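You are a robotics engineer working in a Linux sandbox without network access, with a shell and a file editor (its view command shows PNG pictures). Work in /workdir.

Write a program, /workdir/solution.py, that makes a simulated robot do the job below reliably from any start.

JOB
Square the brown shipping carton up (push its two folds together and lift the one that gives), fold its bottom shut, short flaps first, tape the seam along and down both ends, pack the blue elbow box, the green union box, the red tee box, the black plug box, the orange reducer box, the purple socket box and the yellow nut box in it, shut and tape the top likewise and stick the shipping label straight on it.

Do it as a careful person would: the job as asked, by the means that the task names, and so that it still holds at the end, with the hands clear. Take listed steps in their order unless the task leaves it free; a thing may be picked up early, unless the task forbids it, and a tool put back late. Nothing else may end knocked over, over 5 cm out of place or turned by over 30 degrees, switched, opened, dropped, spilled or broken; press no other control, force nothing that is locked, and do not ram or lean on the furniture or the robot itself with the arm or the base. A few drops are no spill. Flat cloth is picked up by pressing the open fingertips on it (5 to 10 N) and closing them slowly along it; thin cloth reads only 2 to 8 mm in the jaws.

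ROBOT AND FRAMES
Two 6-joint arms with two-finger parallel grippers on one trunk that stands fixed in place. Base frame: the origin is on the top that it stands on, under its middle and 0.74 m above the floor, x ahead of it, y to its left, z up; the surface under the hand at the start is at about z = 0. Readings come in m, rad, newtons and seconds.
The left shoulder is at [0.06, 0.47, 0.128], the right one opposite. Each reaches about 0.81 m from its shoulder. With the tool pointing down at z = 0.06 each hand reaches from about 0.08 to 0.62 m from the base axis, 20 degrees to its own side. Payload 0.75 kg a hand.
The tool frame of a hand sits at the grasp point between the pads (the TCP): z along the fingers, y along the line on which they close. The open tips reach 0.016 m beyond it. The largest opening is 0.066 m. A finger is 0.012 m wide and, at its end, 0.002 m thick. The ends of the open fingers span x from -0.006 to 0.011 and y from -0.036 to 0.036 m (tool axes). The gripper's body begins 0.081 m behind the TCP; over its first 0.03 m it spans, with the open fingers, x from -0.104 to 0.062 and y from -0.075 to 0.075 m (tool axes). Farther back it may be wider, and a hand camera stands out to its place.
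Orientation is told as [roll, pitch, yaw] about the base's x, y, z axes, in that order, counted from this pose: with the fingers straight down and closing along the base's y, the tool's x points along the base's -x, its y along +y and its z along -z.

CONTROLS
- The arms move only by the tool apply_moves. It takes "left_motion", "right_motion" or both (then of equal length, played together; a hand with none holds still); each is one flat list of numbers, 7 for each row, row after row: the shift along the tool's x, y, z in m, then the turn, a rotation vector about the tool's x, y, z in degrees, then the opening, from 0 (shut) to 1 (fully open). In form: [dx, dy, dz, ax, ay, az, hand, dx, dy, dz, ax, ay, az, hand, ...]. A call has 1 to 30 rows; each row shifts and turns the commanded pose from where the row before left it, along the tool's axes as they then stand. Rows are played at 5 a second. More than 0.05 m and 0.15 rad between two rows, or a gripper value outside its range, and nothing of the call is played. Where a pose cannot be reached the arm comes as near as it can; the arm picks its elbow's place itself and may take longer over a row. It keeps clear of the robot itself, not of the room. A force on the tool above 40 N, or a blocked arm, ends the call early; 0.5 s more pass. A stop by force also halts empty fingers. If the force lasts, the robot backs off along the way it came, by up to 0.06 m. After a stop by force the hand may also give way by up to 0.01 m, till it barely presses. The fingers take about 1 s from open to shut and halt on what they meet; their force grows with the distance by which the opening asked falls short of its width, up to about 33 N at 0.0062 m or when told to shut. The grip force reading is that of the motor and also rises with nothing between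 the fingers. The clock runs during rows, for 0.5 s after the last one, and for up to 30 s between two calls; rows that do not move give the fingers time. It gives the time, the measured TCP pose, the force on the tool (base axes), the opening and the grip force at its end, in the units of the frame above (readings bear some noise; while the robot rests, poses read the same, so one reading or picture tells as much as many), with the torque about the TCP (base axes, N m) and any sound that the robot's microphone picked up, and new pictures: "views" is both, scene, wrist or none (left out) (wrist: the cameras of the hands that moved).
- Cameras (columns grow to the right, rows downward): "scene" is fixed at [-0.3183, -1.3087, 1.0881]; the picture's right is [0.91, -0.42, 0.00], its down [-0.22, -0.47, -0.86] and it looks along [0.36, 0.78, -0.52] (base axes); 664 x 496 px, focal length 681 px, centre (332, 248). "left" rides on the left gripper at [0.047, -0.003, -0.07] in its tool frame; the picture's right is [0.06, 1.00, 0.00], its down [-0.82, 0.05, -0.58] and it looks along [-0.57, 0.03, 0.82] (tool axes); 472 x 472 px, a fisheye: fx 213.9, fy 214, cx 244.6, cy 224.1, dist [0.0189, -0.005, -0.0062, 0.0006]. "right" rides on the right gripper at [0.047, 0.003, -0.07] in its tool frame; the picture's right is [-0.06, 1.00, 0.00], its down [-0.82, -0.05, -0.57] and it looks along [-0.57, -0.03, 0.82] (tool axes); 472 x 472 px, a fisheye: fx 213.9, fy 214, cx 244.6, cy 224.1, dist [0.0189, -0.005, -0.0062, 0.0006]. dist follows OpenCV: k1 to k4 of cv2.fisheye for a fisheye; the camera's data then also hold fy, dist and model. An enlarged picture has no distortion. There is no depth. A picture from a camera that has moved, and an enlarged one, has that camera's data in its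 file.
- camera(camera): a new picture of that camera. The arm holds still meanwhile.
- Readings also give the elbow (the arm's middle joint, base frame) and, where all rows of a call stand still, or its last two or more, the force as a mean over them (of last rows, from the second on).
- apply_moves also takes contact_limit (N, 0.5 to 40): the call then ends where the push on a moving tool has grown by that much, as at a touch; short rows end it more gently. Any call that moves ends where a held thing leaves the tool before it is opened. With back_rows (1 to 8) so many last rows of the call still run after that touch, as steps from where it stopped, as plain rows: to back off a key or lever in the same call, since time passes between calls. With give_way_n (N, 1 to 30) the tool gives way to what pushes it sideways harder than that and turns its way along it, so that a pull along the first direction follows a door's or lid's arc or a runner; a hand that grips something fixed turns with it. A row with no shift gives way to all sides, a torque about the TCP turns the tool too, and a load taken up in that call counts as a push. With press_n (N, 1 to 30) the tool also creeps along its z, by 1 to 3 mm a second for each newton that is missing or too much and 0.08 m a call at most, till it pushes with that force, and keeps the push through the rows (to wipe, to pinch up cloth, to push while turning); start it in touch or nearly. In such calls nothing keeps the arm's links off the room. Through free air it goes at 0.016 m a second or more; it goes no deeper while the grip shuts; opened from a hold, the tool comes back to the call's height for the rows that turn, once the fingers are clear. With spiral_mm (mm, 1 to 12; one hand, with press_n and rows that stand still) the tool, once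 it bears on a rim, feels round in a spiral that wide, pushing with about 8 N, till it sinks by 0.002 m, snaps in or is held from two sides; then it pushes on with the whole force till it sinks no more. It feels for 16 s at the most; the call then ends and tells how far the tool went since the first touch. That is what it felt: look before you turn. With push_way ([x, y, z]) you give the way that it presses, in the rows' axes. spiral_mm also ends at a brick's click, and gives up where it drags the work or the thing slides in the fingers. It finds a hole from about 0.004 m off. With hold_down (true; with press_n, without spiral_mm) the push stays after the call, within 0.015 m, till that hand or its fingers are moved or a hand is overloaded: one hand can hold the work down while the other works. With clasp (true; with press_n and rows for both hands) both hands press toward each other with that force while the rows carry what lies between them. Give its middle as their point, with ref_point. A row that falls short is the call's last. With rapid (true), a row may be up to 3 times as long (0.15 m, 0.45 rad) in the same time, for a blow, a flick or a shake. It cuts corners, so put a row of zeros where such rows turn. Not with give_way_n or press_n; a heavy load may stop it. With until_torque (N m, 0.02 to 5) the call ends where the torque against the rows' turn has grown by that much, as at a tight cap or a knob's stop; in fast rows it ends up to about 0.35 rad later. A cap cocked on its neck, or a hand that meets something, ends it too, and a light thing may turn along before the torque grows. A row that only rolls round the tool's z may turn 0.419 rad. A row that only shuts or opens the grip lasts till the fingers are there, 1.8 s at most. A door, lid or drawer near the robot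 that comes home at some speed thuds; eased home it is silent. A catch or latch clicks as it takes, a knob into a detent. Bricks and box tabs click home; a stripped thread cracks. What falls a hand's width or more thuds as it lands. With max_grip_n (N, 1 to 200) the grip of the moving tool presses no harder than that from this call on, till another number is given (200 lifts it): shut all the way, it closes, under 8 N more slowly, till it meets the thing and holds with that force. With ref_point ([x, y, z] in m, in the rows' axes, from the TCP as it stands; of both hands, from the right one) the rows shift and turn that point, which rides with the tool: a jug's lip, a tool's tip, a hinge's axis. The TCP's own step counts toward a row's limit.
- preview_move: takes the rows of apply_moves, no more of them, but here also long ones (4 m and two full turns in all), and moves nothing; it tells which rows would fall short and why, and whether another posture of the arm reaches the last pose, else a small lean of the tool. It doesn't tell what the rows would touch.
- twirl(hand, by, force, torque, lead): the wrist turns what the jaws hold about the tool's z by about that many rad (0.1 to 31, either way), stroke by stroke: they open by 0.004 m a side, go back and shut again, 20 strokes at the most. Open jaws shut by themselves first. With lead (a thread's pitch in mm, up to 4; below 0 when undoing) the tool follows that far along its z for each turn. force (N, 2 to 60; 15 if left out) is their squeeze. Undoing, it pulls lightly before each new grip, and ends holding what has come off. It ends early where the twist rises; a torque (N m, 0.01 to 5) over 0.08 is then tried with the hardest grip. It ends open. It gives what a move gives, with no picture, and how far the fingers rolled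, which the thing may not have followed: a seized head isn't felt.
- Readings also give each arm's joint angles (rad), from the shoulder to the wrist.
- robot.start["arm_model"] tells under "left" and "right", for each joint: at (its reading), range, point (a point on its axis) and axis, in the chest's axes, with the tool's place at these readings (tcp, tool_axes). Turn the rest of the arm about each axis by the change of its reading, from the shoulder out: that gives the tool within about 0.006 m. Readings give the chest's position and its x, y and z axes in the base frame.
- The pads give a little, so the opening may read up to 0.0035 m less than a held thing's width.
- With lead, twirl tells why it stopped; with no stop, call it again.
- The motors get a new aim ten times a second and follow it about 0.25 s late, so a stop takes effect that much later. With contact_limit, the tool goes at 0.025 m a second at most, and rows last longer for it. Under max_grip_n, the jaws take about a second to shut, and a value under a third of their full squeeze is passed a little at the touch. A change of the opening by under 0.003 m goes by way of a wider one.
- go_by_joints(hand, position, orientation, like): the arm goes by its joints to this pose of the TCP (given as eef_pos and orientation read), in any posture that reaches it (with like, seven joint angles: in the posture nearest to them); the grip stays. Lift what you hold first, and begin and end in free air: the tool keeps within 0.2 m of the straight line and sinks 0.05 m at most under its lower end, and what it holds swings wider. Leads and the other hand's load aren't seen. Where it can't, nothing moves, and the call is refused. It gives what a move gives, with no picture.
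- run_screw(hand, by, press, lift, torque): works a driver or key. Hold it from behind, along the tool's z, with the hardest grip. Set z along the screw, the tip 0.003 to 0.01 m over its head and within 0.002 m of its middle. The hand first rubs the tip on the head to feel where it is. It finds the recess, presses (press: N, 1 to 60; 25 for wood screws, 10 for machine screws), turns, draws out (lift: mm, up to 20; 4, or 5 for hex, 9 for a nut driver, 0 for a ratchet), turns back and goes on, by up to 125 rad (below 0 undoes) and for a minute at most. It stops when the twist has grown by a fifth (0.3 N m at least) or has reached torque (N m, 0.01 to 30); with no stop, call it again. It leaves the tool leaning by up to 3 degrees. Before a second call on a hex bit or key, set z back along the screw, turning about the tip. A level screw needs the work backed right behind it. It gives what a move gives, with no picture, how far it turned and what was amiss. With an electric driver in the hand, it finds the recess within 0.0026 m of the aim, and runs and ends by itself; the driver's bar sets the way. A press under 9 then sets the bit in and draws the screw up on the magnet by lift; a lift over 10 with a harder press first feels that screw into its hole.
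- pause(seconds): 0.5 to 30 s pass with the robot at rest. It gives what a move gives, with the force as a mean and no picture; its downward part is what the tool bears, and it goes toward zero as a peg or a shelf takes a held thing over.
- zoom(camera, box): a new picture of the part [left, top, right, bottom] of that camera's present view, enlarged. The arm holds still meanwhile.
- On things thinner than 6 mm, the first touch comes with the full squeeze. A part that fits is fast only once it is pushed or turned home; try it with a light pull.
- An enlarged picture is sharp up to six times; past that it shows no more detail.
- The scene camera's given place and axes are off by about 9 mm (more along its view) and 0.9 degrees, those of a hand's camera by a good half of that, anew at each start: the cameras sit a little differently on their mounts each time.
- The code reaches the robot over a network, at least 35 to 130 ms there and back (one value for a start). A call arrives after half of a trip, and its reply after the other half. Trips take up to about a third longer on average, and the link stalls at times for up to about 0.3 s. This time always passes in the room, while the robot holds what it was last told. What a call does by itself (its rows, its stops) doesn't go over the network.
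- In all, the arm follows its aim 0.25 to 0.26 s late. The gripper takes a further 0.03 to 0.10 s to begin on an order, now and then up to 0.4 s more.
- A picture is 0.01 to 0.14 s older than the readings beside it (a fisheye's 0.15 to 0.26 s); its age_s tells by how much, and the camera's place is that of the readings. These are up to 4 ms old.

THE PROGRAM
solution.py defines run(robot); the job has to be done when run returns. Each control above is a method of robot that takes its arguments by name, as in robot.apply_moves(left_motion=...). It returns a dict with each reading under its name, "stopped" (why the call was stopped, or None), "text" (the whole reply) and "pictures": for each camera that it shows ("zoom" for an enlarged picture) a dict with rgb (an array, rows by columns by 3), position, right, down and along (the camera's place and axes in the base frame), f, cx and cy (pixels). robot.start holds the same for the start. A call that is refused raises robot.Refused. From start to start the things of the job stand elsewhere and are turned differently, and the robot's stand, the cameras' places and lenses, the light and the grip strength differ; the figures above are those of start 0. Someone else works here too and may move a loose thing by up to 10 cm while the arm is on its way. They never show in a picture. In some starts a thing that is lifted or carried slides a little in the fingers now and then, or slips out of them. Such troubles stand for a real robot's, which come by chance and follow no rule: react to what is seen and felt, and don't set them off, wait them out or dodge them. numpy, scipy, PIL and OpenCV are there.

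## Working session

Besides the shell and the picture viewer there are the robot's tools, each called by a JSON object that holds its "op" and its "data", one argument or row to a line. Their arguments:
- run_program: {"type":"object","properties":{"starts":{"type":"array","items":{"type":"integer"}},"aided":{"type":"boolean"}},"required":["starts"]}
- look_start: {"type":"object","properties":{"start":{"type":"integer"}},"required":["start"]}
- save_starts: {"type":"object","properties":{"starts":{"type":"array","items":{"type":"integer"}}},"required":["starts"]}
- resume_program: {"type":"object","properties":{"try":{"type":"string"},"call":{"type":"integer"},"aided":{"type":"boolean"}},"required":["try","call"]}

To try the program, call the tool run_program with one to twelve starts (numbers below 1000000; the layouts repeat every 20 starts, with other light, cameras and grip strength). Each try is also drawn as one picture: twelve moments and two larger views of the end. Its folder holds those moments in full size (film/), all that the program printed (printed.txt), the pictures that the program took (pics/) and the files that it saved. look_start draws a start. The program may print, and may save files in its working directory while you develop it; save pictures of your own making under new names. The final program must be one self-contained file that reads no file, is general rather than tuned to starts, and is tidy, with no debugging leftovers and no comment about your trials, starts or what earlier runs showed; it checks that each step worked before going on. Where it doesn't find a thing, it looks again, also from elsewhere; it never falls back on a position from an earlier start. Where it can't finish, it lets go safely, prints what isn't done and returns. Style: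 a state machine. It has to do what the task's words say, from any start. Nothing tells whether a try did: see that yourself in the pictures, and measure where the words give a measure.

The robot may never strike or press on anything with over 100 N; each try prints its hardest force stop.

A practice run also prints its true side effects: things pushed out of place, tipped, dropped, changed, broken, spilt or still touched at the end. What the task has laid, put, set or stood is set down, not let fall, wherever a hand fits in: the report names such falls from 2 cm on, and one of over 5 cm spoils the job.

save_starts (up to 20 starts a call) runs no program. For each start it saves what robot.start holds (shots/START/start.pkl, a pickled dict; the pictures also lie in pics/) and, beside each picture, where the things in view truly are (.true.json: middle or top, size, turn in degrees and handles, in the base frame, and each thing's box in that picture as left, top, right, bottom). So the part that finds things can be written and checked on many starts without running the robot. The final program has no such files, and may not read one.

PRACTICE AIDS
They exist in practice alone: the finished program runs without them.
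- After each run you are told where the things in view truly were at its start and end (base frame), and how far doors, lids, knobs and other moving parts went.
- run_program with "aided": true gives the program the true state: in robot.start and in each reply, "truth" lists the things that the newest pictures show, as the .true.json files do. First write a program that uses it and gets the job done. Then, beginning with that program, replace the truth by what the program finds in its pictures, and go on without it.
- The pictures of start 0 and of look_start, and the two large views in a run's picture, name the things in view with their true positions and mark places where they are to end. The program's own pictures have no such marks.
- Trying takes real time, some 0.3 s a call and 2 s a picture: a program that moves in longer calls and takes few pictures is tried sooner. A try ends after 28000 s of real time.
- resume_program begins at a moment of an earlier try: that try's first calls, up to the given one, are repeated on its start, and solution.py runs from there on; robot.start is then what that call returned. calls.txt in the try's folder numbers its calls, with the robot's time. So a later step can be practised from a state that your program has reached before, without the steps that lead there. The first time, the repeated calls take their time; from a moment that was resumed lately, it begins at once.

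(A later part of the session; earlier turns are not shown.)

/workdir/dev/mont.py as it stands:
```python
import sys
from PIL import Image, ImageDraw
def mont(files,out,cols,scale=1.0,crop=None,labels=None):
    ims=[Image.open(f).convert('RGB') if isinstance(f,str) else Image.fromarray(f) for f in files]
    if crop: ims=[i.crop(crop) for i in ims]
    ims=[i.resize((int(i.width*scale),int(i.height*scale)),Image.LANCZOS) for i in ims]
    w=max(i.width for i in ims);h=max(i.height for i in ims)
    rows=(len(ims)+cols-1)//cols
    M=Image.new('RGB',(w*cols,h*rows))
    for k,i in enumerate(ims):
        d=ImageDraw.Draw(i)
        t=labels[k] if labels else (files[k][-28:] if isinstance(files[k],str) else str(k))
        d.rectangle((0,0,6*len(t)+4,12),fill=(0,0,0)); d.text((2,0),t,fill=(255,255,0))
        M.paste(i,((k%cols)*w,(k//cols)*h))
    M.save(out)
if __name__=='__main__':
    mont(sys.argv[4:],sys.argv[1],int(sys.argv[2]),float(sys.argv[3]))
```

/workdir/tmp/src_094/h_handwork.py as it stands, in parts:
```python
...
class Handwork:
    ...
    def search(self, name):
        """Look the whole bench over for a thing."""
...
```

```bash
cd /workdir; cat src/d_belief.py; sed -n 1,135p src/g_eyes.py
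```

```text
# ---------------------------------------------------------------- estimate

OFFSET, FLEX, DRIFT, BASE, MOUNT = (slice(6 * i, 6 * i + 6) for i in range(5))
ARM_SPREAD = np.r_[np.array([1, 1, 1, 2.5, 2, 2]) * DEG, 0, 0.002, 0.003, 0.01, 0.01, 0.01,
                   np.array([0.08, 0.08, 0.1, 0.15, 0.15, 0.15]) * DEG,
                   [0.5 * DEG] * 3, [0.004] * 3, [0.4 * DEG] * 3, [0.0035] * 3]
CAMERA_AT = {h: np.array([0.047, -0.003 * SIDE[h], -0.0695]) for h in HANDS}
CAMERA_AXES = {h: frame([-0.574, 0.0344 * SIDE[h], 0.818], [-0.819, 0.049 * SIDE[h], -0.575]) for h in HANDS}


def twists(axes, points):
    """Columns (spin, shift at the origin) for turning about each axis through its point."""
    return np.vstack([np.transpose(axes), np.cross(points, axes).T])


def free_twists(R, p):
    """Columns for turning about, and then shifting along, the axes R at the point p."""
    return np.hstack([twists(R.T, np.tile(p, (3, 1))), np.vstack([np.zeros((3, 3)), R])])


class Belief:
    """One Gaussian over the things' states, the arms' reading errors and the cameras' mounts."""

    def __init__(self):
        self.mean, self.cov, self.slot = np.zeros(0), np.zeros((0, 0)), {}
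        self.holder = {}
        self.load = {h: 0.0 for h in HANDS}
        self.read = {h: np.zeros(6) for h in HANDS}
        self.absent = set()
        for name in THINGS:
            size = {"carton": LOWER + 4, "label": 5 + Label.STRIPS}.get(name, 6)
            self.set(name, np.zeros(size), np.zeros(size))
        self.absent = set(THINGS)
        for h in HANDS:
            self.set(h, np.zeros(len(ARM_SPREAD)), ARM_SPREAD)
            self.set(h + " fingers", [FULL_OPENING], [0.0003])
            self.holder[h + " fingers"] = h
        self.set("scene", np.zeros(6), [0.8 * DEG] * 3 + [0.009] * 3)

    def __getitem__(self, name):
        return self.mean[self.slot[name]]

    def __contains__(self, name):
        return name in self.slot and name not in self.absent

    def things(self):
        return [name for name in self.slot if name in MODELS and name not in self.absent]

    def set(self, name, values, spread, first=0):
        """Start a state (or its entries from first on) afresh."""
        if name not in self.slot:
            self.slot[name] = slice(len(self.mean), len(self.mean) + len(values))
            self.mean, self.cov = np.pad(self.mean, (0, len(values))), np.pad(self.cov, (0, len(values)))
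        self.absent.discard(name)
        i = self.slot[name].start + first + np.arange(len(values))
        self.mean[i] = values
        self.cov[i, :] = self.cov[:, i] = 0
        self.cov[i, i] = np.square(spread)

    def loosen(self, name, spread, first=0):
        i = self.slot[name].start + first + np.arange(len(spread))
        self.cov[i, i] += np.square(spread)

    def stretch(self, name, direction):
        """Allow for one more unknown change, which moves the first entries of a state together."""
        i = self.slot[name].start + np.arange(len(direction))
        self.cov[np.ix_(i, i)] += np.outer(direction, direction)

    def tie(self, name, eye, twists):
        """A thing found on the bench in one picture is off by as much as that picture's camera."""
        p, i = self[name][:3], self.slot[name].start + np.arange(4)
        shift, sight = np.cross(twists[:3].T, p).T + twists[3:], p - eye
        G = np.vstack([shift - np.outer(sight / min(sight[2], -0.3 * norm(sight)), shift[2]), twists[2]]) * [[1], [1], [0], [1]]
        shared = G @ self.cov
        self.cov[i, :] += shared
        self.cov[:, i] += shared.T
        self.cov[np.ix_(i, i)] += shared @ G.T

    def take_up(self, name, hand, spread):
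        """From now on a thing's state is told in a hand's tool frame."""
        (p, R), (tool_p, tool_R) = self.pose(name), self.tool(hand)
        self.set(name, as_state((p - tool_p) @ tool_R, tool_R.T @ R), spread)
        self.holder[name], self.load[hand] = hand, MASS.get(name, 0.0)

    def let_go(self, name, spread):
        self.set(name, as_state(*self.pose(name)), spread)
        self.load[self.holder.pop(name)] = 0.0

    def held_by(self, hand):
        return next((name for name, holder in self.holder.items() if holder == hand and name in THINGS), None)

    def spread(self, name):
        return np.sqrt(np.diag(self.cov)[self.slot[name]])

    def note_posture(self, hand, q):
        """The part of an arm's error that no model explains fades as its joints travel."""
        keep = np.exp(-np.abs(q - self.read[hand]).sum() / 1.5)
        i = np.arange(len(self.mean))[self.slot[hand]][DRIFT]
        self.mean[i] *= keep
        self.cov[i, :] *= keep
        self.cov[:, i] *= keep
        self.cov[i, i] += (1 - keep ** 2) * ARM_SPREAD[DRIFT] ** 2
        self.read[hand] = q

    def joint_error(self, hand, q):
        """True minus read joint angles."""
        e = self[hand]
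        return e[OFFSET] + e[FLEX] * gravity_torques(hand, q, self.load[hand]) + e[DRIFT]

    def base(self, hand):
        """Turn and shift that take the arm's nominal place to its true one."""
        e = self[hand][BASE]
        R = rot(e[:3])
        return R, SHOULDER[hand] + e[3:] - R @ SHOULDER[hand]

    def true_joints(self, hand):
        return self.read[hand] + self.joint_error(hand, self.read[hand])

    def tool(self, hand):
        """The true pose of a TCP."""
        p, R = forward(hand, self.true_joints(hand))
        base_R, base_p = self.base(hand)
        return base_R @ p + base_p, base_R @ R

    def tool_twists(self, hand):
        """How the true tool moves with every entry of the estimate."""
        elbow, wrist, _, frames = links(hand, self.true_joints(hand))
        joints = twists([F[:, k] for F, k in zip(frames, JOINT_AXES)], [SHOULDER[hand]] * 2 + [elbow] + [wrist] * 3)
        J = np.zeros((6, len(self.mean)))
        own = J[:, self.slot[hand]]
        own[:, OFFSET] = own[:, DRIFT] = joints
        own[:, FLEX] = joints * gravity_torques(hand, self.read[hand], self.load[hand])
        own[:, BASE] = free_twists(np.eye(3), SHOULDER[hand])
        return J

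    def parts(self, name, state=None):
        """Axes and centres of a thing's solids in the base frame."""
        axes, centres = MODELS[name].place(self[name] if state is None else state)
        if name in self.holder:
            p, R = self.tool(self.holder[name])
            return R @ axes, p + centres @ R.T
        return axes, centres

    def pose(self, name):
        p, R = self[name][:3].copy(), attitude(self[name])
        if name in self.holder:
            tool_p, tool_R = self.tool(self.holder[name])
            return tool_p + tool_R @ p, tool_R @ R
        return p, R

    def solids(self, names):
        return [part for name in names for part in zip(MODELS[name].solids, *self.parts(name))]

    @contextlib.contextmanager
    def supposing(self):
        """Whatever is changed within is taken back afterwards."""
        before, kept = self.snapshot(), (dict(self.holder), dict(self.load), set(self.absent))
        try:
            yield
        finally:
            self.restore(before)
            self.holder, self.load, self.absent = kept

    def snapshot(self):
        return self.mean.copy(), self.cov.copy()

    def restore(self, snapshot):
        self.mean, self.cov = snapshot[0].copy(), snapshot[1].copy()


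# ---------------------------------------------------------------- finding and following the things

UNMOVED = np.array([0.0003, 0.0003, 0, 0.2 * DEG, 0, 0])
JUST_FOUND = np.array([0.007, 0.007, 0.0004, 7 * DEG, 0.002, 0.002])
IN_PADS = np.array([0.005, 0.0007, 0.005, 0.6 * DEG, 0.6 * DEG, 4 * DEG])
FOLDED_FLAT, FLAT_LEVEL = 2 * DEG, 0.0066
BOX_STANCES = ((BOX_SIZE[2] / 2, 0, 0), (BOX_SIZE[1] / 2, 90 * DEG, 0), (BOX_SIZE[0] / 2, 0, 89.5 * DEG))


def lying_carton(middle, yaw, skew):
    """The state of the carton on its front wall, with the flaps straight."""
    level = CARD + WIDTH / 2 * np.sin(skew)
    return np.r_[middle[:2], level, yaw, 90 * DEG, 0, skew, np.zeros(8)]


def framed_prints(view, height):
    """Middle and direction of the white patches in a black frame that, at this height, are the size of a box's print."""
    found, white = [], view.rgb.min(axis=2)
    for level in (0.45, 0.7):
        _, patches, stats, _ = cv2.connectedComponentsWithStats((white > level).astype(np.uint8), connectivity=4)
        for k in np.flatnonzero((stats[:, cv2.CC_STAT_AREA] > 50) & (stats[:, cv2.CC_STAT_AREA] < 20000)):
            patch = (patches == k).astype(np.uint8)
            rays = view.rays(cv2.convexHull(cv2.findNonZero(patch))[:, 0])
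            if rays[:, 2].max() < -0.3 and view.p[2] > height:
                corners = view.p + rays * (height - view.p[2]) / rays[:, 2:]
                middle, size, angle = cv2.minAreaRect(corners[:, :2].astype(np.float32))
                surround = view.rgb[cv2.dilate(patch, np.ones((5, 5), np.uint8)) > patch]
                if (0.038 < max(size) < 0.066 and 0.015 < min(size) < 0.032 and np.ptp(surround, axis=1).mean() < 0.14
                        and all(norm(middle - other) > 0.006 for other, _ in found)):
                    found.append((np.array(middle), (angle + 90 * (size[0] < size[1])) * DEG))
    return found


class Eyes:
    """Takes pictures and keeps the estimate in step with them."""

    def __init__(self, robot, arms):
        self.robot, self.arms, self.belief = robot, arms, arms.belief
        self.white, self.whole = {}, {}
        self.tumbled, self.unsure, self.doubts = set(), set(), []
        self.stowed, self.floors, self.sealed = [], (0,), False

    def view(self, camera, picture):
        if camera != "scene" and picture.get("model") == "fisheye":
            self.arms.settle(camera, picture)
        balls = np.vstack([self.arms.balls(h)[:ARM_BALLS - 1 if h == camera else LOAD.start] for h in HANDS])
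        view = View(picture, camera, self.belief, balls, self.white.get(camera))
        self.white[camera] = view.white
        self.whole.setdefault(camera, view)
        return view

    def look(self, camera):
        return self.view(camera, self.robot.camera(camera=camera)["pictures"][camera])

    def close_up(self, point, radius, camera="scene"):
        """An enlarged picture of a ball of space."""
        whole = self.whole[camera]
        whole.place()
        half = np.minimum(whole.focal[0] * radius / norm(point - whole.p), whole.size[1] / 2) * whole.size / whole.size[1]
        centre = np.clip(whole.pixels(np.asarray(point, float)), half, whole.size - half)
        box = np.round(np.r_[centre - half, centre + half]).astype(int).tolist()
        return self.view(camera, self.robot.zoom(camera=camera, box=box)["pictures"]["zoom"])

    def study(self, views, fingers=False, guesses=()):
        """Refine the whole estimate. What is not where it should be is searched for in the same pictures."""
        belief = self.belief
        names = [n for n in belief.things() if n in THINGS or fingers and n.split()[0] in [v.camera for v in views]]
        for name in names:
            if name in THINGS and name != "leaflet":
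                belief.loosen(name, UNMOVED)
        before = belief.snapshot()
        match = fit_edges(views, names)
        lost = [n for n in names if match.denies(n) or n == "carton" and (guesses or match.flaws(n))
                or n == "gun" and {0, 1} & set(match.flaws(n))]
        lost = [n for n in lost if n in THINGS and n not in self.stowed]
        doubted = [n for n in BOXES if match.doubts(n) and n not in (*lost, *self.stowed, *belief.holder)]
        if lost or doubted:
            belief.restore(before)
            for name in doubted:
                self.seek(name, views)
            for name in lost:
                if not (self.seek_carton(views, guesses) if name == "carton" else self.seek(name, views)):
                    names.remove(name)
                    self.unsure.add(name)
            match = fit_edges(views, names) if names else Match()
        self.unsure -= {name for name in names if match.confirms(name)}
        if match.confirms("carton"):
            self.doubts = []
        return match

    def trial(self, name, state, spread, views, alone=False):
        """How well a thing's outline can be fitted from one starting state; the estimate stays as it is."""
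        belief = self.belief
        with belief.supposing():
            if alone:
                belief.cov[:] = 0
            belief.set(name, state, spread)
            match = fit_edges(views, [name], rounds=3)
            fitted = belief[name].copy()
        for view in views:
            view.place()
        seen, matched = match.tally(name)
        unmistakable = name != "black" or match.confirms(name, 1, least=7) or matched > 0.8 * (match.name == name).sum() > 15
        return Trial(matched - 0.8 * (seen - matched), match.confirms(name) and unmistakable, fitted)

    def over_carton(self, point):
        p, R = self.belief.pose("carton")
        return (np.abs((point - p) @ R)[:2] < (LENGTH / 2, WIDTH / 2)).all()

    def glimpses(self, name, view):
        """Whether a box's colour shows where the box should be; the black one has its print instead."""
        p, R = self.belief.pose(name)
        top = p + np.abs(R[2]) @ BOX_SIZE / 2 * Z
        if name == "black":
            return any(norm(middle - p[:2]) < 0.025 for middle, _ in framed_prints(view, top[2]))
        grid = np.linspace(-0.035, 0.035, 25)
        pixels = view.pixels(top + np.array([[(x, y, 0) for x in grid] for y in grid]))
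        return likeness(view.sample(pixels), name).mean() > 0.1

    def guesses(self, name, colours):
        """States in which a thing would explain a patch of its colour."""
        if name in BOXES:
            stances = BOX_STANCES if name in self.tumbled else BOX_STANCES[:1]
            return [[(*p[:2], floor + z, yaw, roll, pitch) for z, roll, pitch in stances for yaw in np.arange(4) * np.pi / 4]
                    for floor in self.floors for p, area in colours.patches(name, floor + 0.022)
                    if 0.0005 < area < 0.007 and self.may_lie(name, p) and (floor == 0 or self.over_carton(p))]
        if name == "carton":
            return [[lying_carton(p, yaw * DEG, FOLDED_FLAT) for yaw in (-120, -90, -60)]
                    for p, area in colours.patches("card", FLAT_LEVEL) if area > 0.008]
        if name == "feeder":
            return [[(*p[:2], FEEDER_SIZE[2] / 2, yaw * DEG, 0, 0) for yaw in (-130, -90, -50)]
                    for p, area in colours.patches("slate", 0.04) if 0.002 < area < 0.03]
        if name == "gun":
            turns = itertools.product(range(0, 360, 40), (0, 180)) if name in self.tumbled else [(-35, 0), (0, 0), (35, 0)]
            states = [np.array([0, 0, GUN_WIDTH / 2, yaw * DEG, roll * DEG, 0]) for yaw, roll in turns]
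```

```bash
cd /workdir; L=runs/094_start72/looks; M=runs/094_start70/looks; grep -n "look rls" runs/094_start70/log.txt | grep gun | head; python3 dev/mont.py tmp/m1.png 3 1.0 $L/283_r.jpg $L/283_l.jpg $L/283_s.jpg $L/290_r.jpg $L/290_s.jpg $L/270_r.jpg; for s in 61 65 66 67 68 70 71 72 73 74 76 77; do echo $s $(grep -E "look (rls|rs)" runs/094_start$s/log.txt | grep -oE "gun [0-9]+/[0-9]{3}\[[^]]*\]" | head -4); done
```

```text
211:#248 t447 look rls 1.8s car 273/323 gun 127/171[4,1,1] gre 16/24 
441:#511 t912 look rls 0.2s car 237/248 gun 129/174[5,2,1] fee 48/80 
61 gun 107/154[,-1,-10,2] gun 81/101[,-2,-11,-2] gun 87/107[,2,-9,-1] gun 99/139[-1,-8,0]
65 gun 95/162[,3,-7,1] gun 70/107[,3,-8,-1] gun 65/104[,2,-6,-2] gun 61/101[,3,-5,-2]
66 gun 108/181[,3,-1,1] gun 75/156[,2,-1,3] gun 112/152[,6,-2,1] gun 108/153[,5,-2,1]
67 gun 90/136[,3,-1,2] gun 82/126[,3,-2,1] gun 86/126[,2,-2,1]
68 gun 104/139[,0,-2,1] gun 110/140[,2,-1,1] gun 82/108[,2,-1,-2]
70 gun 127/171[4,1,1] gun 73/100[4,0,1] gun 129/183[,4,-1,0] gun 132/185[,4,-1,0]
71 gun 101/147[,0,-1,2] gun 72/109[-1,-1,-1] gun 85/111[,0,-3,0] gun 91/149[0,0,1]
72 gun 113/174[-1,-4,1] gun 103/167[-1,-4,2] gun 102/184[-1,-2,3] gun 139/216[,0,-3,0]
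73 gun 90/124[-3,0,3] gun 88/115[-3,-1,0] gun 79/100[-2,-2,-1] gun 91/128[-3,0,1]
74 gun 93/138[,1,-1,1] gun 94/109[,1,-1,-1] gun 116/153[,1,-3,-1] gun 110/125[,0,-4,-1]
76 gun 105/153[-1,-8,1] gun 70/103[,0,-8,0] gun 74/111[,1,-7,2] gun 92/150[,1,-6,1]
77 gun 94/129[,3,-1,0] gun 81/101[,2,-1,-2] gun 74/105[,2,-1,-1] gun 101/137[2,1,0]
```

View /workdir/tmp/m1.png

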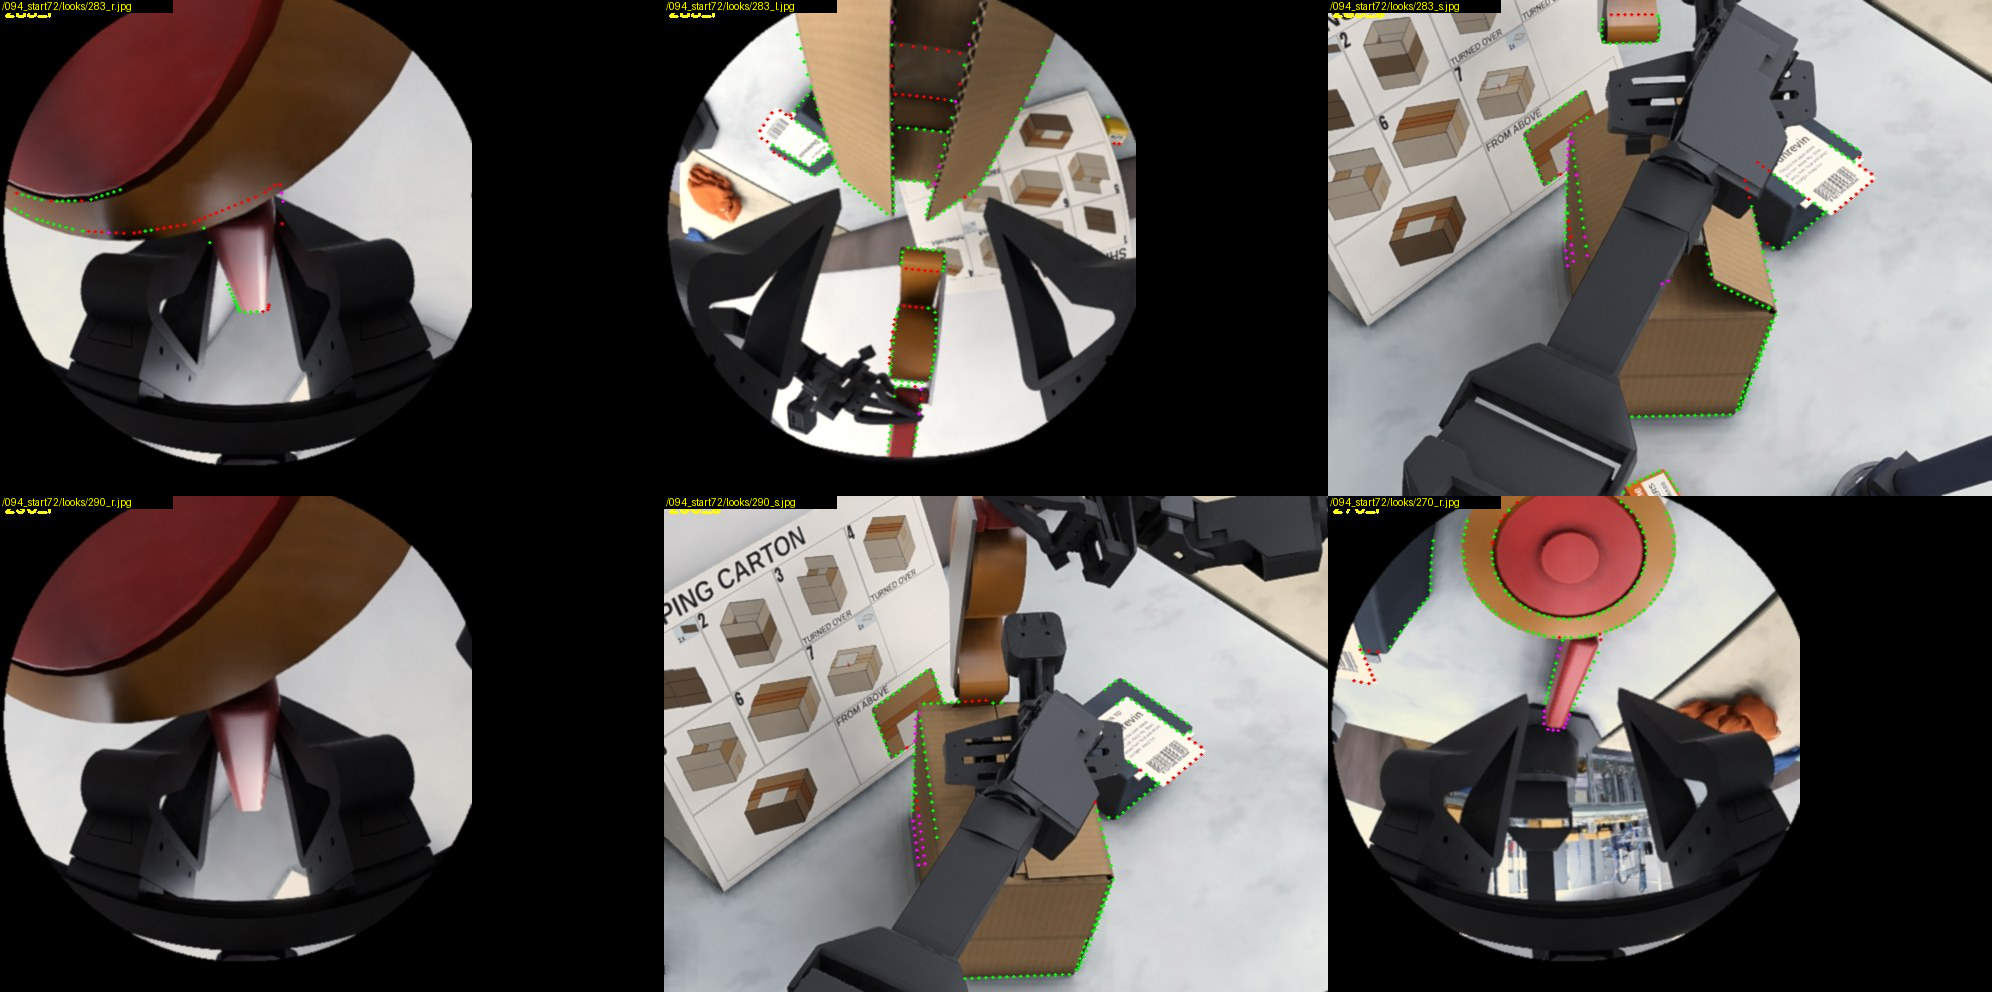

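```bash
cd /workdir; for s in 61 65 66 68 70 71 72 73 74 76 77; do grep -E " (hold|lower) +roller" runs/094_start$s/log.txt | sed -E 's/TRUE.*//; s/ +/ /g' | paste - - | sed "s/^/$s /" | cut -c1-170| head -6; done; cat dev/ck.py; cat dev/head.py | head -60
```

```text
61 #255 t491 hold roller[168 30 66] rot[ 6 -1 2] l[-3 -1 19] w41 	#256 t493 lower roller[138 4 -43] rot[ 0 -14 2] r[ 0 1 -2] w21 
61 #552 t1024 hold roller[166 6 63] rot[1 0 1] l[-4 -2 10] w40 	#553 t1026 lower roller[140 -1 -42] rot[ 0 -14 3] r[-2 -2 -3] w22 
65 #273 t505 hold roller[170 15 64] rot[4 0 4] l[ 0 0 17] w41 	#274 t507 lower roller[137 4 -47] rot[ 1 -14 4] r[-1 2 -7] w22 
65 #563 t1020 hold roller[169 22 60] rot[ 3 -1 2] l[ 0 -4 11] w40 	#564 t1023 lower roller[136 6 -44] rot[ 0 -13 2] r[ 0 2 -7] w22 
66 #256 t495 hold roller[165 11 63] rot[1 2 2] l[-1 0 16] w40 	#257 t497 lower roller[142 1 -45] rot[ 0 -13 1] r[ 0 -2 -4] w22 
66 #592 t1110 hold roller[168 11 70] rot[1 0 1] l[-1 0 10] w40 	#593 t1113 lower roller[141 2 -41] rot[ 0 -14 2] r[ 0 0 -2] w22 
68 #248 t486 hold roller[169 4 63] rot[0 0 2] l[-4 -1 12] w40 	#249 t488 lower roller[143 2 -48] rot[ 0 -14 1] r[ 2 0 -7] w22 
68 #559 t1002 hold roller[168 15 67] rot[3 0 1] l[ 0 -2 10] w40 	#560 t1004 lower roller[139 0 -47] rot[ 1 -13 3] r[-1 0 -7] w22 
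70 #249 t452 hold roller[163 12 59] rot[2 1 2] l[-3 -1 16] w40 	#250 t454 lower roller[140 2 -47] rot[ 0 -13 2] r[ 0 1 -6] w22 
70 #512 t915 hold roller[168 6 67] rot[2 0 1] l[-2 -3 11] w40 	#513 t917 lower roller[138 2 -45] rot[ 1 -14 2] r[-2 1 -6] w22 
71 #232 t462 hold roller[166 12 63] rot[4 0 3] l[-1 0 14] w40 	#233 t464 lower roller[139 0 -47] rot[ 0 -13 2] r[ 1 1 -6] w22 
71 #515 t963 hold roller[168 7 62] rot[2 1 2] l[ 2 -1 11] w40 	#516 t966 lower roller[140 0 -46] rot[ 0 -13 2] r[ 1 0 -4] w22 
72 #284 t529 hold roller[168 25 69] rot[ 5 -1 2] l[-3 -2 11] w41 	#285 t531 lower roller[136 9 -40] rot[ 0 -14 2] r[-3 1 -6] w22 
72 #351 t678 hold roller[165 16 68] rot[ 2 -1 2] l[-2 -4 10] w41 	#352 t680 lower roller[133 7 -36] rot[ 0 -13 2] r[-1 0 -2] w22 
72 #645 t1136 hold roller[167 14 67] rot[ 1 -1 1] l[ 0 -2 11] w42 	#646 t1138 lower roller[132 7 -40] rot[ -1 -13 2] r[ 1 2 -6] w22 
72 #950 t1670 hold roller[166 13 66] rot[1 0 2] l[-2 -6 10] w40 	#951 t1672 lower roller[133 8 -36] rot[ 0 -14 2] r[-1 2 -5] w22 
72 #1018 t1803 hold roller[167 25 66] rot[ 5 -1 1] l[-1 -4 10] w41 	#1019 t1806 lower roller[133 5 -38] rot[ 0 -14 2] r[-2 -1 -6] w21 
72 #1086 t1940 hold roller[166 5 64] rot[0 0 1] l[ 0 -5 10] w41 	#1087 t1942 lower roller[136 4 -35] rot[ 0 -14 3] r[-1 1 -4] w22 
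73 #302 t515 hold roller[169 6 65] rot[0 1 3] l[ 1 -2 23] w41 	#337 t592 hold roller[168 5 66] rot[0 1 2] l[ 4 -1 18] w40 
73 #338 t594 lower roller[140 0 -46] rot[ -1 -14 2] r[ 0 1 -5] w22 	#673 t1141 hold roller[165 8 66] rot[1 0 2] l[ 4 -4 13] w40 
73 #674 t1143 lower roller[134 1 -44] rot[ 0 -12 3] r[-1 2 -3] w22 	
74 #355 t682 hold roller[173 4 70] rot[0 0 2] l[-1 0 11] w41 	#356 t684 lower roller[138 2 -49] rot[ -1 -13 2] r[ 1 2 -7] w22 
74 #694 t1286 hold roller[173 20 70] rot[ 3 -1 2] l[-2 0 11] w40 	#695 t1288 lower roller[143 3 -47] rot[ 0 -14 2] r[ 2 0 -6] w22 
76 #347 t690 hold roller[171 30 66] rot[ 6 -1 3] l[ 1 -3 11] w40 	#348 t692 lower roller[139 3 -47] rot[ -1 -14 2] r[ 1 1 -7] w22 
76 #648 t1239 hold roller[169 1 64] rot[-2 1 2] l[ 2 -2 10] w40 	#649 t1241 lower roller[144 4 -43] rot[ 0 -13 2] r[ 4 -3 -3] w22 
77 #264 t490 hold roller[170 23 68] rot[4 0 1] l[-1 0 12] w40 	#265 t492 lower roller[140 2 -47] rot[ -1 -13 2] r[ 2 0 -6] w22 
77 #573 t1031 hold roller[167 11 65] rot[1 0 0] l[-2 -2 11] w40 	#574 t1033 lower roller[137 2 -44] rot[ 0 -13 2] r[ 1 0 -4] w22 
exec(open('/workdir/dev/mocklib.py').read())
def load(run,ck):
    n=int(run.split('start')[1]); os.makedirs('/workdir/tmp/mock/x',exist_ok=True); os.chdir('/workdir/tmp/mock/x'); D.start=n%20; D.spy=Spy(Mock(n%20)); D.job=job=Job(D.spy)
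    _,_,j,a,e,b,whole=pickle.load(open(f'/workdir/runs/{run}/ck_{ck}.pkl','rb'))
    job.__dict__.update(j); job.arms.__dict__.update(a); job.eyes.__dict__.update(e); job.belief.__dict__.update(b); job.eyes.stowed=job.packed
    return job
def detail(j,h,poses,ignore=(),touch=()):
    a=j.arms; room=Room(a,h,ignore,touch,other=False); out=[]
    for path in a.postures_for(h,Pose(np.array([p.p for p in poses]),np.array([p.R for p in poses]))):
        q=path-j.belief[h][OFFSET]; op=np.array([p.opening or 0 for p in poses]); op=np.maximum(op,a.width(h)) if j.belief.held_by(h) else op
        g=room.gaps(path,op,on_bench=True); jm=joint_margin(q)
        out.append('jm%.2f@%d el%.2f tq%.1f wr%.2f dq%.1f gap%.3f@%d'%(jm.min(),jm.argmin(),q[:,2].min(),gravity_torques(h,q,0.35)[:,1].max(),np.abs(path[:,4]).min(),np.abs(np.diff(path,axis=0)).max(initial=0),g.min(),g.argmin()))
    return out
import sys,os,glob,json,pickle
os.environ['OPENBLAS_NUM_THREADS']='1'
for _f in sorted(glob.glob('/workdir/src/[a-z]_*.py')): exec(compile(open(_f).read(),_f,'exec'))
def replay(run,n):
    """belief, views, truth of a saved look"""
    bd,vs,a,k,(tum,uns,dou,sto,flo),truth=pickle.load(open(f'/workdir/runs/{run}/looks/{n:03d}.pkl','rb'))
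    b=Belief(); b.__dict__.update(bd); views=[View(unpack(p),c,b,balls,w) for c,p,balls,w in vs]
    e=Eyes.__new__(Eyes); e.belief=b; e.sealed=False; e.tumbled,e.unsure,e.doubts,e.stowed,e.floors=tum,uns,dou,sto,flo; return e,views,truth,k
def looks(run): return sorted(int(os.path.basename(f)[:3]) for f in glob.glob(f'/workdir/runs/{run}/looks/*.pkl'))
def sheet(ims,cols,path='/workdir/tmp/m1.png'):
    h=max(i.shape[0] for i in ims); w=max(i.shape[1] for i in ims); out=np.zeros((h*((len(ims)+cols-1)//cols),w*cols,3),'u1')
    for k,i in enumerate(ims): out[k//cols*h:k//cols*h+i.shape[0],k%cols*w:k%cols*w+i.shape[1]]=i
    cv2.imwrite(path,out[...,::-1])
def crop(v,P,r=0.07,n=160,text=''):
    u=v.pixels(np.array(P,float)); s=v.focal[0]*r/norm(P-v.p); g=np.stack(np.meshgrid(np.linspace(-s,s,n),np.linspace(-s,s,n)),-1)+u
    im=np.ascontiguousarray(np.clip(v.sample(g)*205,0,255).astype('u1')); cv2.putText(im,text,(2,12),0,0.45,(255,255,0),1); return im
```

```bash
cd /workdir; cat > tmp/st4.py <<'E'
import glob,re,sys,numpy as np
from scipy.spatial.transform import Rotation as Ro
for run in sys.argv[1:]:
  for d in sorted(glob.glob('/workdir/runs/%s_*'%run)):
    pend='';out=[]
    for l in open(d+'/log.txt'):
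        m=re.search(r' (\w+) +roller\[([^\]]*)\] rot\[([^\]]*)\] r\[([^\]]*)\] w(\d+)',l)
        if 'heard' in l: pend+=('S' if 'snap' in l else '')+('r' if 'rip' in l else '')
        if 'roller' not in l: continue
        if m and m[1]=='down':
            p=[int(x) for x in m[2].split()]; r=[int(x) for x in m[3].split()]; ax=Ro.from_rotvec(np.radians(r)).apply([0,1,0])
            a=re.search(r' a(\w+)',l)[1]
            print(d[-2:],p,r,'yaw %.1f roll %.1f'%(np.degrees(-ax[0]),np.degrees(ax[2])),'a',a,'lag',m[4],'w',m[5],pend)
        pend=''
E
python3 tmp/st4.py 094 091
```

```text
61 [-128, 3, -34] [-1, -54, 2] yaw 1.3 roll -1.7 a 88 lag -4  2 -3 w 23 r
61 [-131, -1, -39] [0, -53, 4] yaw 3.5 roll -1.7 a None lag -7  1 -5 w 23 r
65 [-126, -3, -34] [-2, -54, -1] yaw -1.7 roll -1.3 a 88 lag -7  3 -5 w 22 r
65 [-131, -1, -34] [-2, -54, 3] yaw 1.7 roll -3.0 a None lag -8  3 -4 w 23 r
66 [-126, -1, -37] [-2, -53, 1] yaw 0.0 roll -2.2 a 88 lag -8 -1 -4 w 23 r
66 [-127, -1, -31] [-1, -54, 2] yaw 1.3 roll -1.7 a None lag -9  1 -1 w 23 r
67 [-127, -2, -35] [-4, -52, 1] yaw -0.8 roll -3.9 a 88 lag -5  1 -3 w 24 r
68 [-127, -3, -37] [-2, -53, -2] yaw -2.6 roll -0.9 a 87 lag -6  1 -4 w 23 r
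68 [-126, -3, -40] [-2, -52, 4] yaw 2.6 roll -3.4 a None lag -10   2  -4 w 23 r
70 [-127, -6, -37] [-3, -53, 0] yaw -1.3 roll -2.6 a 88 lag -8  1 -4 w 23 r
70 [-127, -2, -37] [-1, -52, 2] yaw 1.3 roll -1.7 a None lag -8  1 -3 w 23 r
71 [-128, -4, -36] [-3, -53, -2] yaw -3.0 roll -1.7 a 88 lag -6  1 -4 w 23 r
71 [-124, -3, -38] [-2, -52, 0] yaw -0.8 roll -1.7 a None lag -5  3 -2 w 23 r
72 [-124, 14, -7] [3, -59, 0] yaw 1.4 roll 2.5 a 87 lag -14   0   7 w 22 
72 [-94, 15, 13] [1, -68, 0] yaw 0.5 roll 0.8 a 87 lag  1 -1  0 w 22 
72 [-90, 18, 13] [1, -71, 1] yaw 1.3 roll 0.2 a 87 lag  2  1 -8 w 22 
72 [-127, 17, -32] [2, -54, 2] yaw 2.6 roll 0.8 a 87 lag -6  1 -4 w 23 
72 [-128, 16, -32] [2, -53, 4] yaw 4.3 roll 0.0 a 87 lag -7  0 -2 w 24 
72 [-129, 24, -31] [3, -54, 7] yaw 7.3 roll -0.5 a 87 lag -9  0 -3 w 26 
72 [-127, 17, -31] [2, -54, 3] yaw 3.4 roll 0.4 a 88 lag -8  0 -4 w 23 
72 [-128, 20, -32] [2, -54, 4] yaw 4.3 roll -0.0 a 88 lag -8  1 -3 w 24 
72 [-129, 26, -31] [3, -54, 8] yaw 8.1 roll -0.9 a 88 lag -9  0 -2 w 26 
72 [-101, 11, 12] [1, -66, -1] yaw -0.3 roll 1.3 a None lag -4  0  5 w 22 
72 [-95, 8, 12] [0, -68, 0] yaw -0.0 roll 0.0 a None lag -3 -1  0 w 22 
72 [-87, 10, 15] [-1, -72, 1] yaw 0.2 roll -1.3 a None lag  1  0 -8 w 22 S
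72 [-98, 8, 12] [0, -67, 0] yaw -0.0 roll 0.0 a 88 lag -4 -2  3 w 22 
72 [-93, 10, 12] [0, -69, 0] yaw -0.0 roll 0.0 a 88 lag -1 -2 -2 w 22 
72 [-99, 16, 12] [3, -66, 0] yaw 1.5 roll 2.4 a 88 lag -3 -1  5 w 22 
72 [-92, 13, 14] [2, -68, 1] yaw 1.8 roll 1.0 a 88 lag  0 -3  1 w 22 r
73 [-127, 3, -36] [-1, -53, 2] yaw 1.3 roll -1.7 a 88 lag -7  1 -1 w 23 r
73 [-123, -2, -40] [-2, -50, 2] yaw 0.9 roll -2.6 a 89 lag -8  1  0 w 23 r
74 [-127, 0, -43] [-2, -52, 1] yaw 0.0 roll -2.2 a 90 lag -6  1 -6 w 26 r
74 [-126, -4, -43] [-2, -51, 4] yaw 2.7 roll -3.4 a None lag -9 -2 -4 w 26 r
76 [-127, 6, -36] [-1, -54, 3] yaw 2.1 roll -2.2 a 90 lag -10   1  -7 w 22 r
76 [-129, -4, -30] [-3, -54, 3] yaw 1.3 roll -3.9 a None lag -7 -1 -1 w 23 r
77 [-127, 2, -37] [-2, -53, 1] yaw 0.0 roll -2.2 a 87 lag -5  1 -2 w 23 r
77 [-123, 0, -38] [-1, -53, 2] yaw 1.3 roll -1.7 a 88 lag -6  2 -3 w 23 r
40 [-126, -5, -41] [-2, -52, 0] yaw -0.8 roll -1.7 a 90 lag -6  0 -7 w 24 r
40 [-128, -10, -38] [-2, -52, 0] yaw -0.8 roll -1.7 a None lag -6  1 -4 w 23 r
42 [-125, 1, -44] [-1, -53, 2] yaw 1.3 roll -1.7 a 90 lag -7  1 -6 w 24 r
42 [-132, -8, -42] [-2, -52, 3] yaw 1.8 roll -3.0 a None lag -7 -1 -5 w 23 r
43 [-126, 1, -36] [-3, -53, -1] yaw -2.2 roll -2.2 a 88 lag -6  1 -4 w 23 r
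43 [-130, -5, -37] [-2, -52, 3] yaw 1.8 roll -3.0 a None lag -6  0 -2 w 23 r
44 [-126, -8, -8] [-2, -59, -1] yaw -1.8 roll -1.2 a 87 lag -17   1  10 w 22 r
44 [-126, -8, -35] [-3, -54, 0] yaw -1.3 roll -2.6 a 87 lag -6  1 -3 w 23 r
45 [-126, -1, -35] [-3, -54, 1] yaw -0.5 roll -3.0 a 87 lag -4  1 -4 w 23 r
45 [-131, -8, -40] [-2, -54, 3] yaw 1.7 roll -3.0 a None lag -7  1 -8 w 23 r
45 [-131, -7, -40] [-2, -54, 3] yaw 1.7 roll -3.0 a None lag -7  2 -8 w 22 r
45 [-131, -6, -39] [-2, -54, 3] yaw 1.7 roll -3.0 a None lag -6  2 -7 w 22 r
46 [-126, -2, -37] [-6, -53, 1] yaw -1.7 roll -5.6 a 87 lag -4  1 -5 w 24 r
48 [-125, 4, -39] [-1, -52, 1] yaw 0.4 roll -1.3 a 87 lag -6  2 -4 w 25 r
49 [-126, -2, -36] [-3, -53, 1] yaw -0.4 roll -3.0 a 87 lag -4  2 -3 w 23 r
49 [-132, 0, -46] [2, -50, 3] yaw 3.5 roll 0.5 a None lag -4  2 -1 w 24 r
49 [-126, -6, -37] [-1, -53, 2] yaw 1.3 roll -1.7 a 88 lag -7  1 -5 w 23 r
58 [-126, -2, -36] [-1, -54, 1] yaw 0.4 roll -1.3 a 90 lag -9  0 -5 w 23 r
58 [-128, -6, -36] [-1, -53, 2] yaw 1.3 roll -1.7 a None lag -8  1 -4 w 23 r
59 [-126, -6, -37] [-3, -53, 0] yaw -1.3 roll -2.6 a 88 lag -6  0 -3 w 22 r
59 [-128, -1, -42] [-2, -52, 3] yaw 1.8 roll -3.0 a None lag -6  0 -4 w 23 r
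```

```bash
cd /workdir; sed -n 135,248p src/g_eyes.py; grep -n "def fit_edges" -A75 src/e_view.py
```

```text
            states = [np.array([0, 0, GUN_WIDTH / 2, yaw * DEG, roll * DEG, 0]) for yaw, roll in turns]
            return [[state + np.r_[(p - attitude(state) @ ROLL) * FLAT, 0, 0, 0] for state in states]
                    for p, area in colours.patches("tape", 0.035) if 0.002 < area < 0.016]
        if name == "leaflet":
            return [[(x, y, 0, 0, 0, 30 * DEG) for x in (0.46, 0.54)] for y in (-0.03, 0.04, 0.11)]
        return []

    def by_print(self, view):
        """States in which the black box would explain a white patch; it has no colour to be found by."""
        states = []
        for top in np.add(self.floors, BOX_SIZE[2]):
            for middle, yaw in framed_prints(view, top):
                states += [np.r_[np.r_[middle, top] - turn(2, a) @ PRINT_AT, a, 0, 0] for a in (yaw, yaw + np.pi)]
        if "black" in self.belief:
            states += [self.belief["black"] + a * np.eye(6)[3] for a in (0, np.pi)]
        return [state for state in states if self.may_lie("black", state[:3])]

    def may_lie(self, name, p):
        """A box lies on the bench, in the carton or on a box in it, and not where another one is."""
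        others = [p - self.belief.pose(n)[0] for n in BOXES if n != name and n in self.belief and n not in self.unsure]
        borne = p[2] < 0.05 or self.over_carton(p) and any(norm(away[:2]) < 0.04 for away in others)
        return borne and p[1] > -0.2 and all(norm(away) > 0.03 for away in others)

    def seek(self, name, views):
        """Search each picture for a thing that rests on the bench. Tells whether it was found."""
        belief = self.belief
        if name in belief.holder:
            return self.seek_held(name, views)
        if name not in THINGS:
            return False
        reach = {"carton": 0.09, "feeder": 0.05, "leaflet": 0.045}.get(name, 0.02)
        swing = (8 if name == "leaflet" else 22) * DEG
        spread = np.r_[JUST_FOUND, 0.002, np.full(8, 0.004)] if name == "carton" else JUST_FOUND
        anywhere = name not in belief or name in self.unsure or name in self.tumbled
        trials = []
        for view in views:
            colours = ColourMap(view, name)
            groups = [group for group in self.guesses(name, colours) if anywhere or norm(group[0][:2] - belief[name][:2]) < 0.18]
            found = [best_by_colour([colours], group, reach, swing) for group in groups[:8]]
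            turns = range(0, 360 if name == "black" else 180 if name in BOXES else 1, 45)
            starts = [state + turned * DEG * np.eye(len(state))[3]
                      for state, support, _ in sorted(found, key=lambda f: -f[1] * f[2])[:2]
                      if support > (0.1 if name == "leaflet" else 0.35) for turned in turns]
            if name == "black":
                starts += [state for state in self.by_print(view) if anywhere or norm(state[:2] - belief[name][:2]) < 0.18]
            elif name in BOXES and name in belief:
                starts.append(belief[name].copy())
            trials += [(self.trial(name, state, spread, [view], alone=True), view) for state in starts]
        trials = [(trial, view) for trial, view in trials if trial.good]
        if trials:
            best, view = max(trials, key=lambda pair: pair[0].score)
            belief.set(name, best.state, spread)
            belief.tie(name, view.p, view.twists())
        return bool(trials)

    def seek_held(self, name, views):
        """A held thing can pivot about the line between the pads, and slide across it."""
        p, R = self.belief[name][:3].copy(), attitude(self.belief[name])
        for slides in ([0 * Z], [0.012 * Z, 0.024 * Z, 0.014 * X, -0.014 * X, 0.018 * (Z + X), 0.018 * (Z - X)]):
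            starts = [as_state(pivot @ p + slide, pivot @ R) for slide in slides for pivot in turn(1, np.arange(-56, 41, 8) * DEG)]
            best = max((self.trial(name, state, IN_PADS, views) for state in starts), key=lambda t: t.score)
            if best.good:
                self.belief.set(name, best.state, IN_PADS)
                return True
        return False

    def seek_carton(self, views, guesses):
        """Search round the carton's expected state and some others, then for the flaps that do not fit."""
        belief = self.belief
        spread = np.maximum(belief.spread("carton"), np.r_[0.008, 0.008, 0, 4 * DEG, np.zeros(11)])
        starts = [belief["carton"].copy(), *guesses, *self.doubts]
        trials = [self.trial("carton", state, spread, views) for state in starts]
        for turned in (0, 40, -40) if "carton" in self.unsure else (0,):
            if not max(trials, key=lambda t: t.score).good:
                maps, spin = [ColourMap(view, "carton") for view in views], turned * DEG * np.eye(len(spread))[3]
                moved = [best_by_colour(maps, [state + spin], 0.09, 25 * DEG)[0] for state in starts]
                trials += [self.trial("carton", state, spread, views) for state in moved]
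        best = max(trials, key=lambda t: t.score)
        before = belief.snapshot()
        belief.set("carton", best.state, spread)
        if belief["carton"][SKEW] > 45 * DEG and abs(belief["carton"][4]) < 20 * DEG and not self.sealed:
            for flap in (FRONT, BACK, RIGHT, LEFT):
                self.seek_flap(views, flap)
            best = self.trial("carton", belief["carton"].copy(), belief.spread("carton"), views)
        if not best.good:
            belief.restore(before)
        return best.good

    def seek_flap(self, views, flap):
        """Try an upper flap at every angle, and take the best if it is clearly better than the expected one."""
        state = self.belief["carton"]

        def support(angle):
            state[UPPER + flap], total = angle, 0.0
            for view in views:
                outline = Outline(view, ["carton"], only=4 + flap)
                if len(outline.point):
                    offsets, strength, hidden = outline.search(8)
                    near = np.abs(offsets) < 1 + 0.003 * view.focal[0] / outline.dist[:, None]
                    met = ((strength > 0.15) & near).any(axis=1)
                    total += met.sum() - 0.7 * (~met & ~hidden & ~outline.alike).sum()
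            return total

        expected = state[UPPER + flap]
        angles = np.r_[expected, np.arange(-70, 96, 5) * DEG]
        scores = np.array([support(angle) for angle in angles])
        state[UPPER + flap] = expected
        if scores.max() > max(scores[0], 0) + 8:
            self.belief.set("carton", [angles[scores.argmax()]], [4 * DEG], first=UPPER + flap)


Trial = collections.namedtuple("Trial", "score good state")


275:def fit_edges(views, names, rounds=4):
276-    """Refine the estimate with pictures (one per camera at the most) by the outlines of some things."""
277-    belief = views[0].belief
278-    start = belief.mean.copy()
279-    for freedom in np.geomspace(1, 0.05, rounds):
280-        for view in views:
281-            view.place()
282-        outlines = [o for o in (Outline(view, names) for view in views) if len(o.point)]
283-        if not outlines:
284-            belief.mean = start
285-            return Match()
286-        name, part, share, alike = (np.concatenate([getattr(o, k) for o in outlines])
287-                                    for k in ("name", "part", "share", "alike"))
288-        grain = np.concatenate([np.hypot(0.45, 0.0008 * o.view.focal[0] / o.dist) for o in outlines])
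289-        J = np.vstack([o.jacobian() for o in outlines])
290-        used = np.flatnonzero(J.any(axis=0))
291-        J, prior = J[:, used], belief.cov[np.ix_(used, used)]
292-        doubt = np.minimum(freedom * np.sqrt(((J @ prior) * J).sum(axis=1)), 22)
293-        window = int(np.clip(2.5 * doubt.max(), 6, 50))
294-        offsets, strength, hidden = (np.concatenate(column) for column in zip(*(o.search(window) for o in outlines)))
295-        so_far, shift = J @ (belief.mean - start)[used], np.zeros(len(J))
296-        for cooling in (1, 1, 0.7, 0.5, 0.35, 0.25):
297-            width = np.hypot(1.3 * grain, cooling * doubt)[:, None]
298-            vote = strength * np.exp(-0.5 * ((offsets - shift[:, None]) / width) ** 2)
299-            total = vote.sum(axis=1) + 1e-9
300-            target = (vote * offsets).sum(axis=1) / total
301-            weight = total / (total + 0.12) * share / (grain ** 2 + (0.4 * cooling * doubt) ** 2)
302-            information = (J.T * weight) @ J
303-            spread = np.eye(len(used)) + information @ prior
304-            pull = np.linalg.solve(spread, J.T @ (weight * (target + so_far)))
305-            shift = J @ (prior @ pull) - so_far
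306-        belief.mean = start + belief.cov[:, used] @ pull
307-    cov = belief.cov - belief.cov[:, used] @ np.linalg.solve(spread, information) @ belief.cov[used]
308-    belief.cov = (cov + cov.T) / 2
309-    for view in views:
310-        view.place()
311-    matched = ((strength > 0.15) & (np.abs(offsets - shift[:, None]) < 1 + 1.5 * grain[:, None])).any(axis=1)
312-    match = Match(name, part, matched | (~hidden & ~alike), matched)
313-    match.outlines = outlines
314-    return match
315-
316-
317-class ColourMap:
318-    """Where a picture speaks for (+1) or against (-1) a thing, and where it cannot tell (0)."""
319-
320-    CELL = 4
321-
322-    def __init__(self, view, name):
323-        self.view, self.name, belief = view, name, view.belief
324-        self.grid = np.stack(np.meshgrid(*(np.arange(1.5, n, self.CELL) for n in view.size)), axis=-1)
325-        self.rays = view.rays(self.grid.reshape(-1, 2))
326-        others = belief.solids([n for n in belief.things() if n != name]) + FIXTURES
327-        self.depth = cast(view.p, self.rays, others)[0]
328-        self.depth[behind_balls(view.p, view.p + 2 * self.rays, view.balls) | ~view.shows(self.grid).ravel()] = 0
329-        self.to_bench = np.where(self.rays[:, 2] < -0.02, -view.p[2] / np.minimum(self.rays[:, 2], -0.02), 9)
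330-        self.free = (self.depth > self.to_bench - 0.03).reshape(self.grid.shape[:2])
331-        self.maps = {}
332-
333-    def enlarge(self, cells):
334-        return cv2.resize(cells.astype(np.float32), None, fx=self.CELL, fy=self.CELL)[:self.view.size[1], :self.view.size[0]]
335-
336-    def __getitem__(self, colour):
337-        if colour not in self.maps:
338-            rgb = self.view.rgb
339-            like = likeness(rgb, colour)
340-            if colour in ("black", "slate"):
341-                like *= self.enlarge(cv2.erode(self.free.astype(np.uint8), np.ones((3, 3), np.uint8)))
342-            if self.name in BOXES:
343-                like = self.filled(like)
344-            known = np.maximum(like, 1 - robot_likeness(rgb)) * self.enlarge(self.depth.reshape(self.free.shape) > 0)
345-            self.maps[colour] = cv2.GaussianBlur((2 * like - 1) * known, (0, 0), 1.0)
346-        return self.maps[colour]
347-
348-    @staticmethod
349-    def filled(like):
350-        """A box's colour, spread over the white labels that it surrounds."""
```

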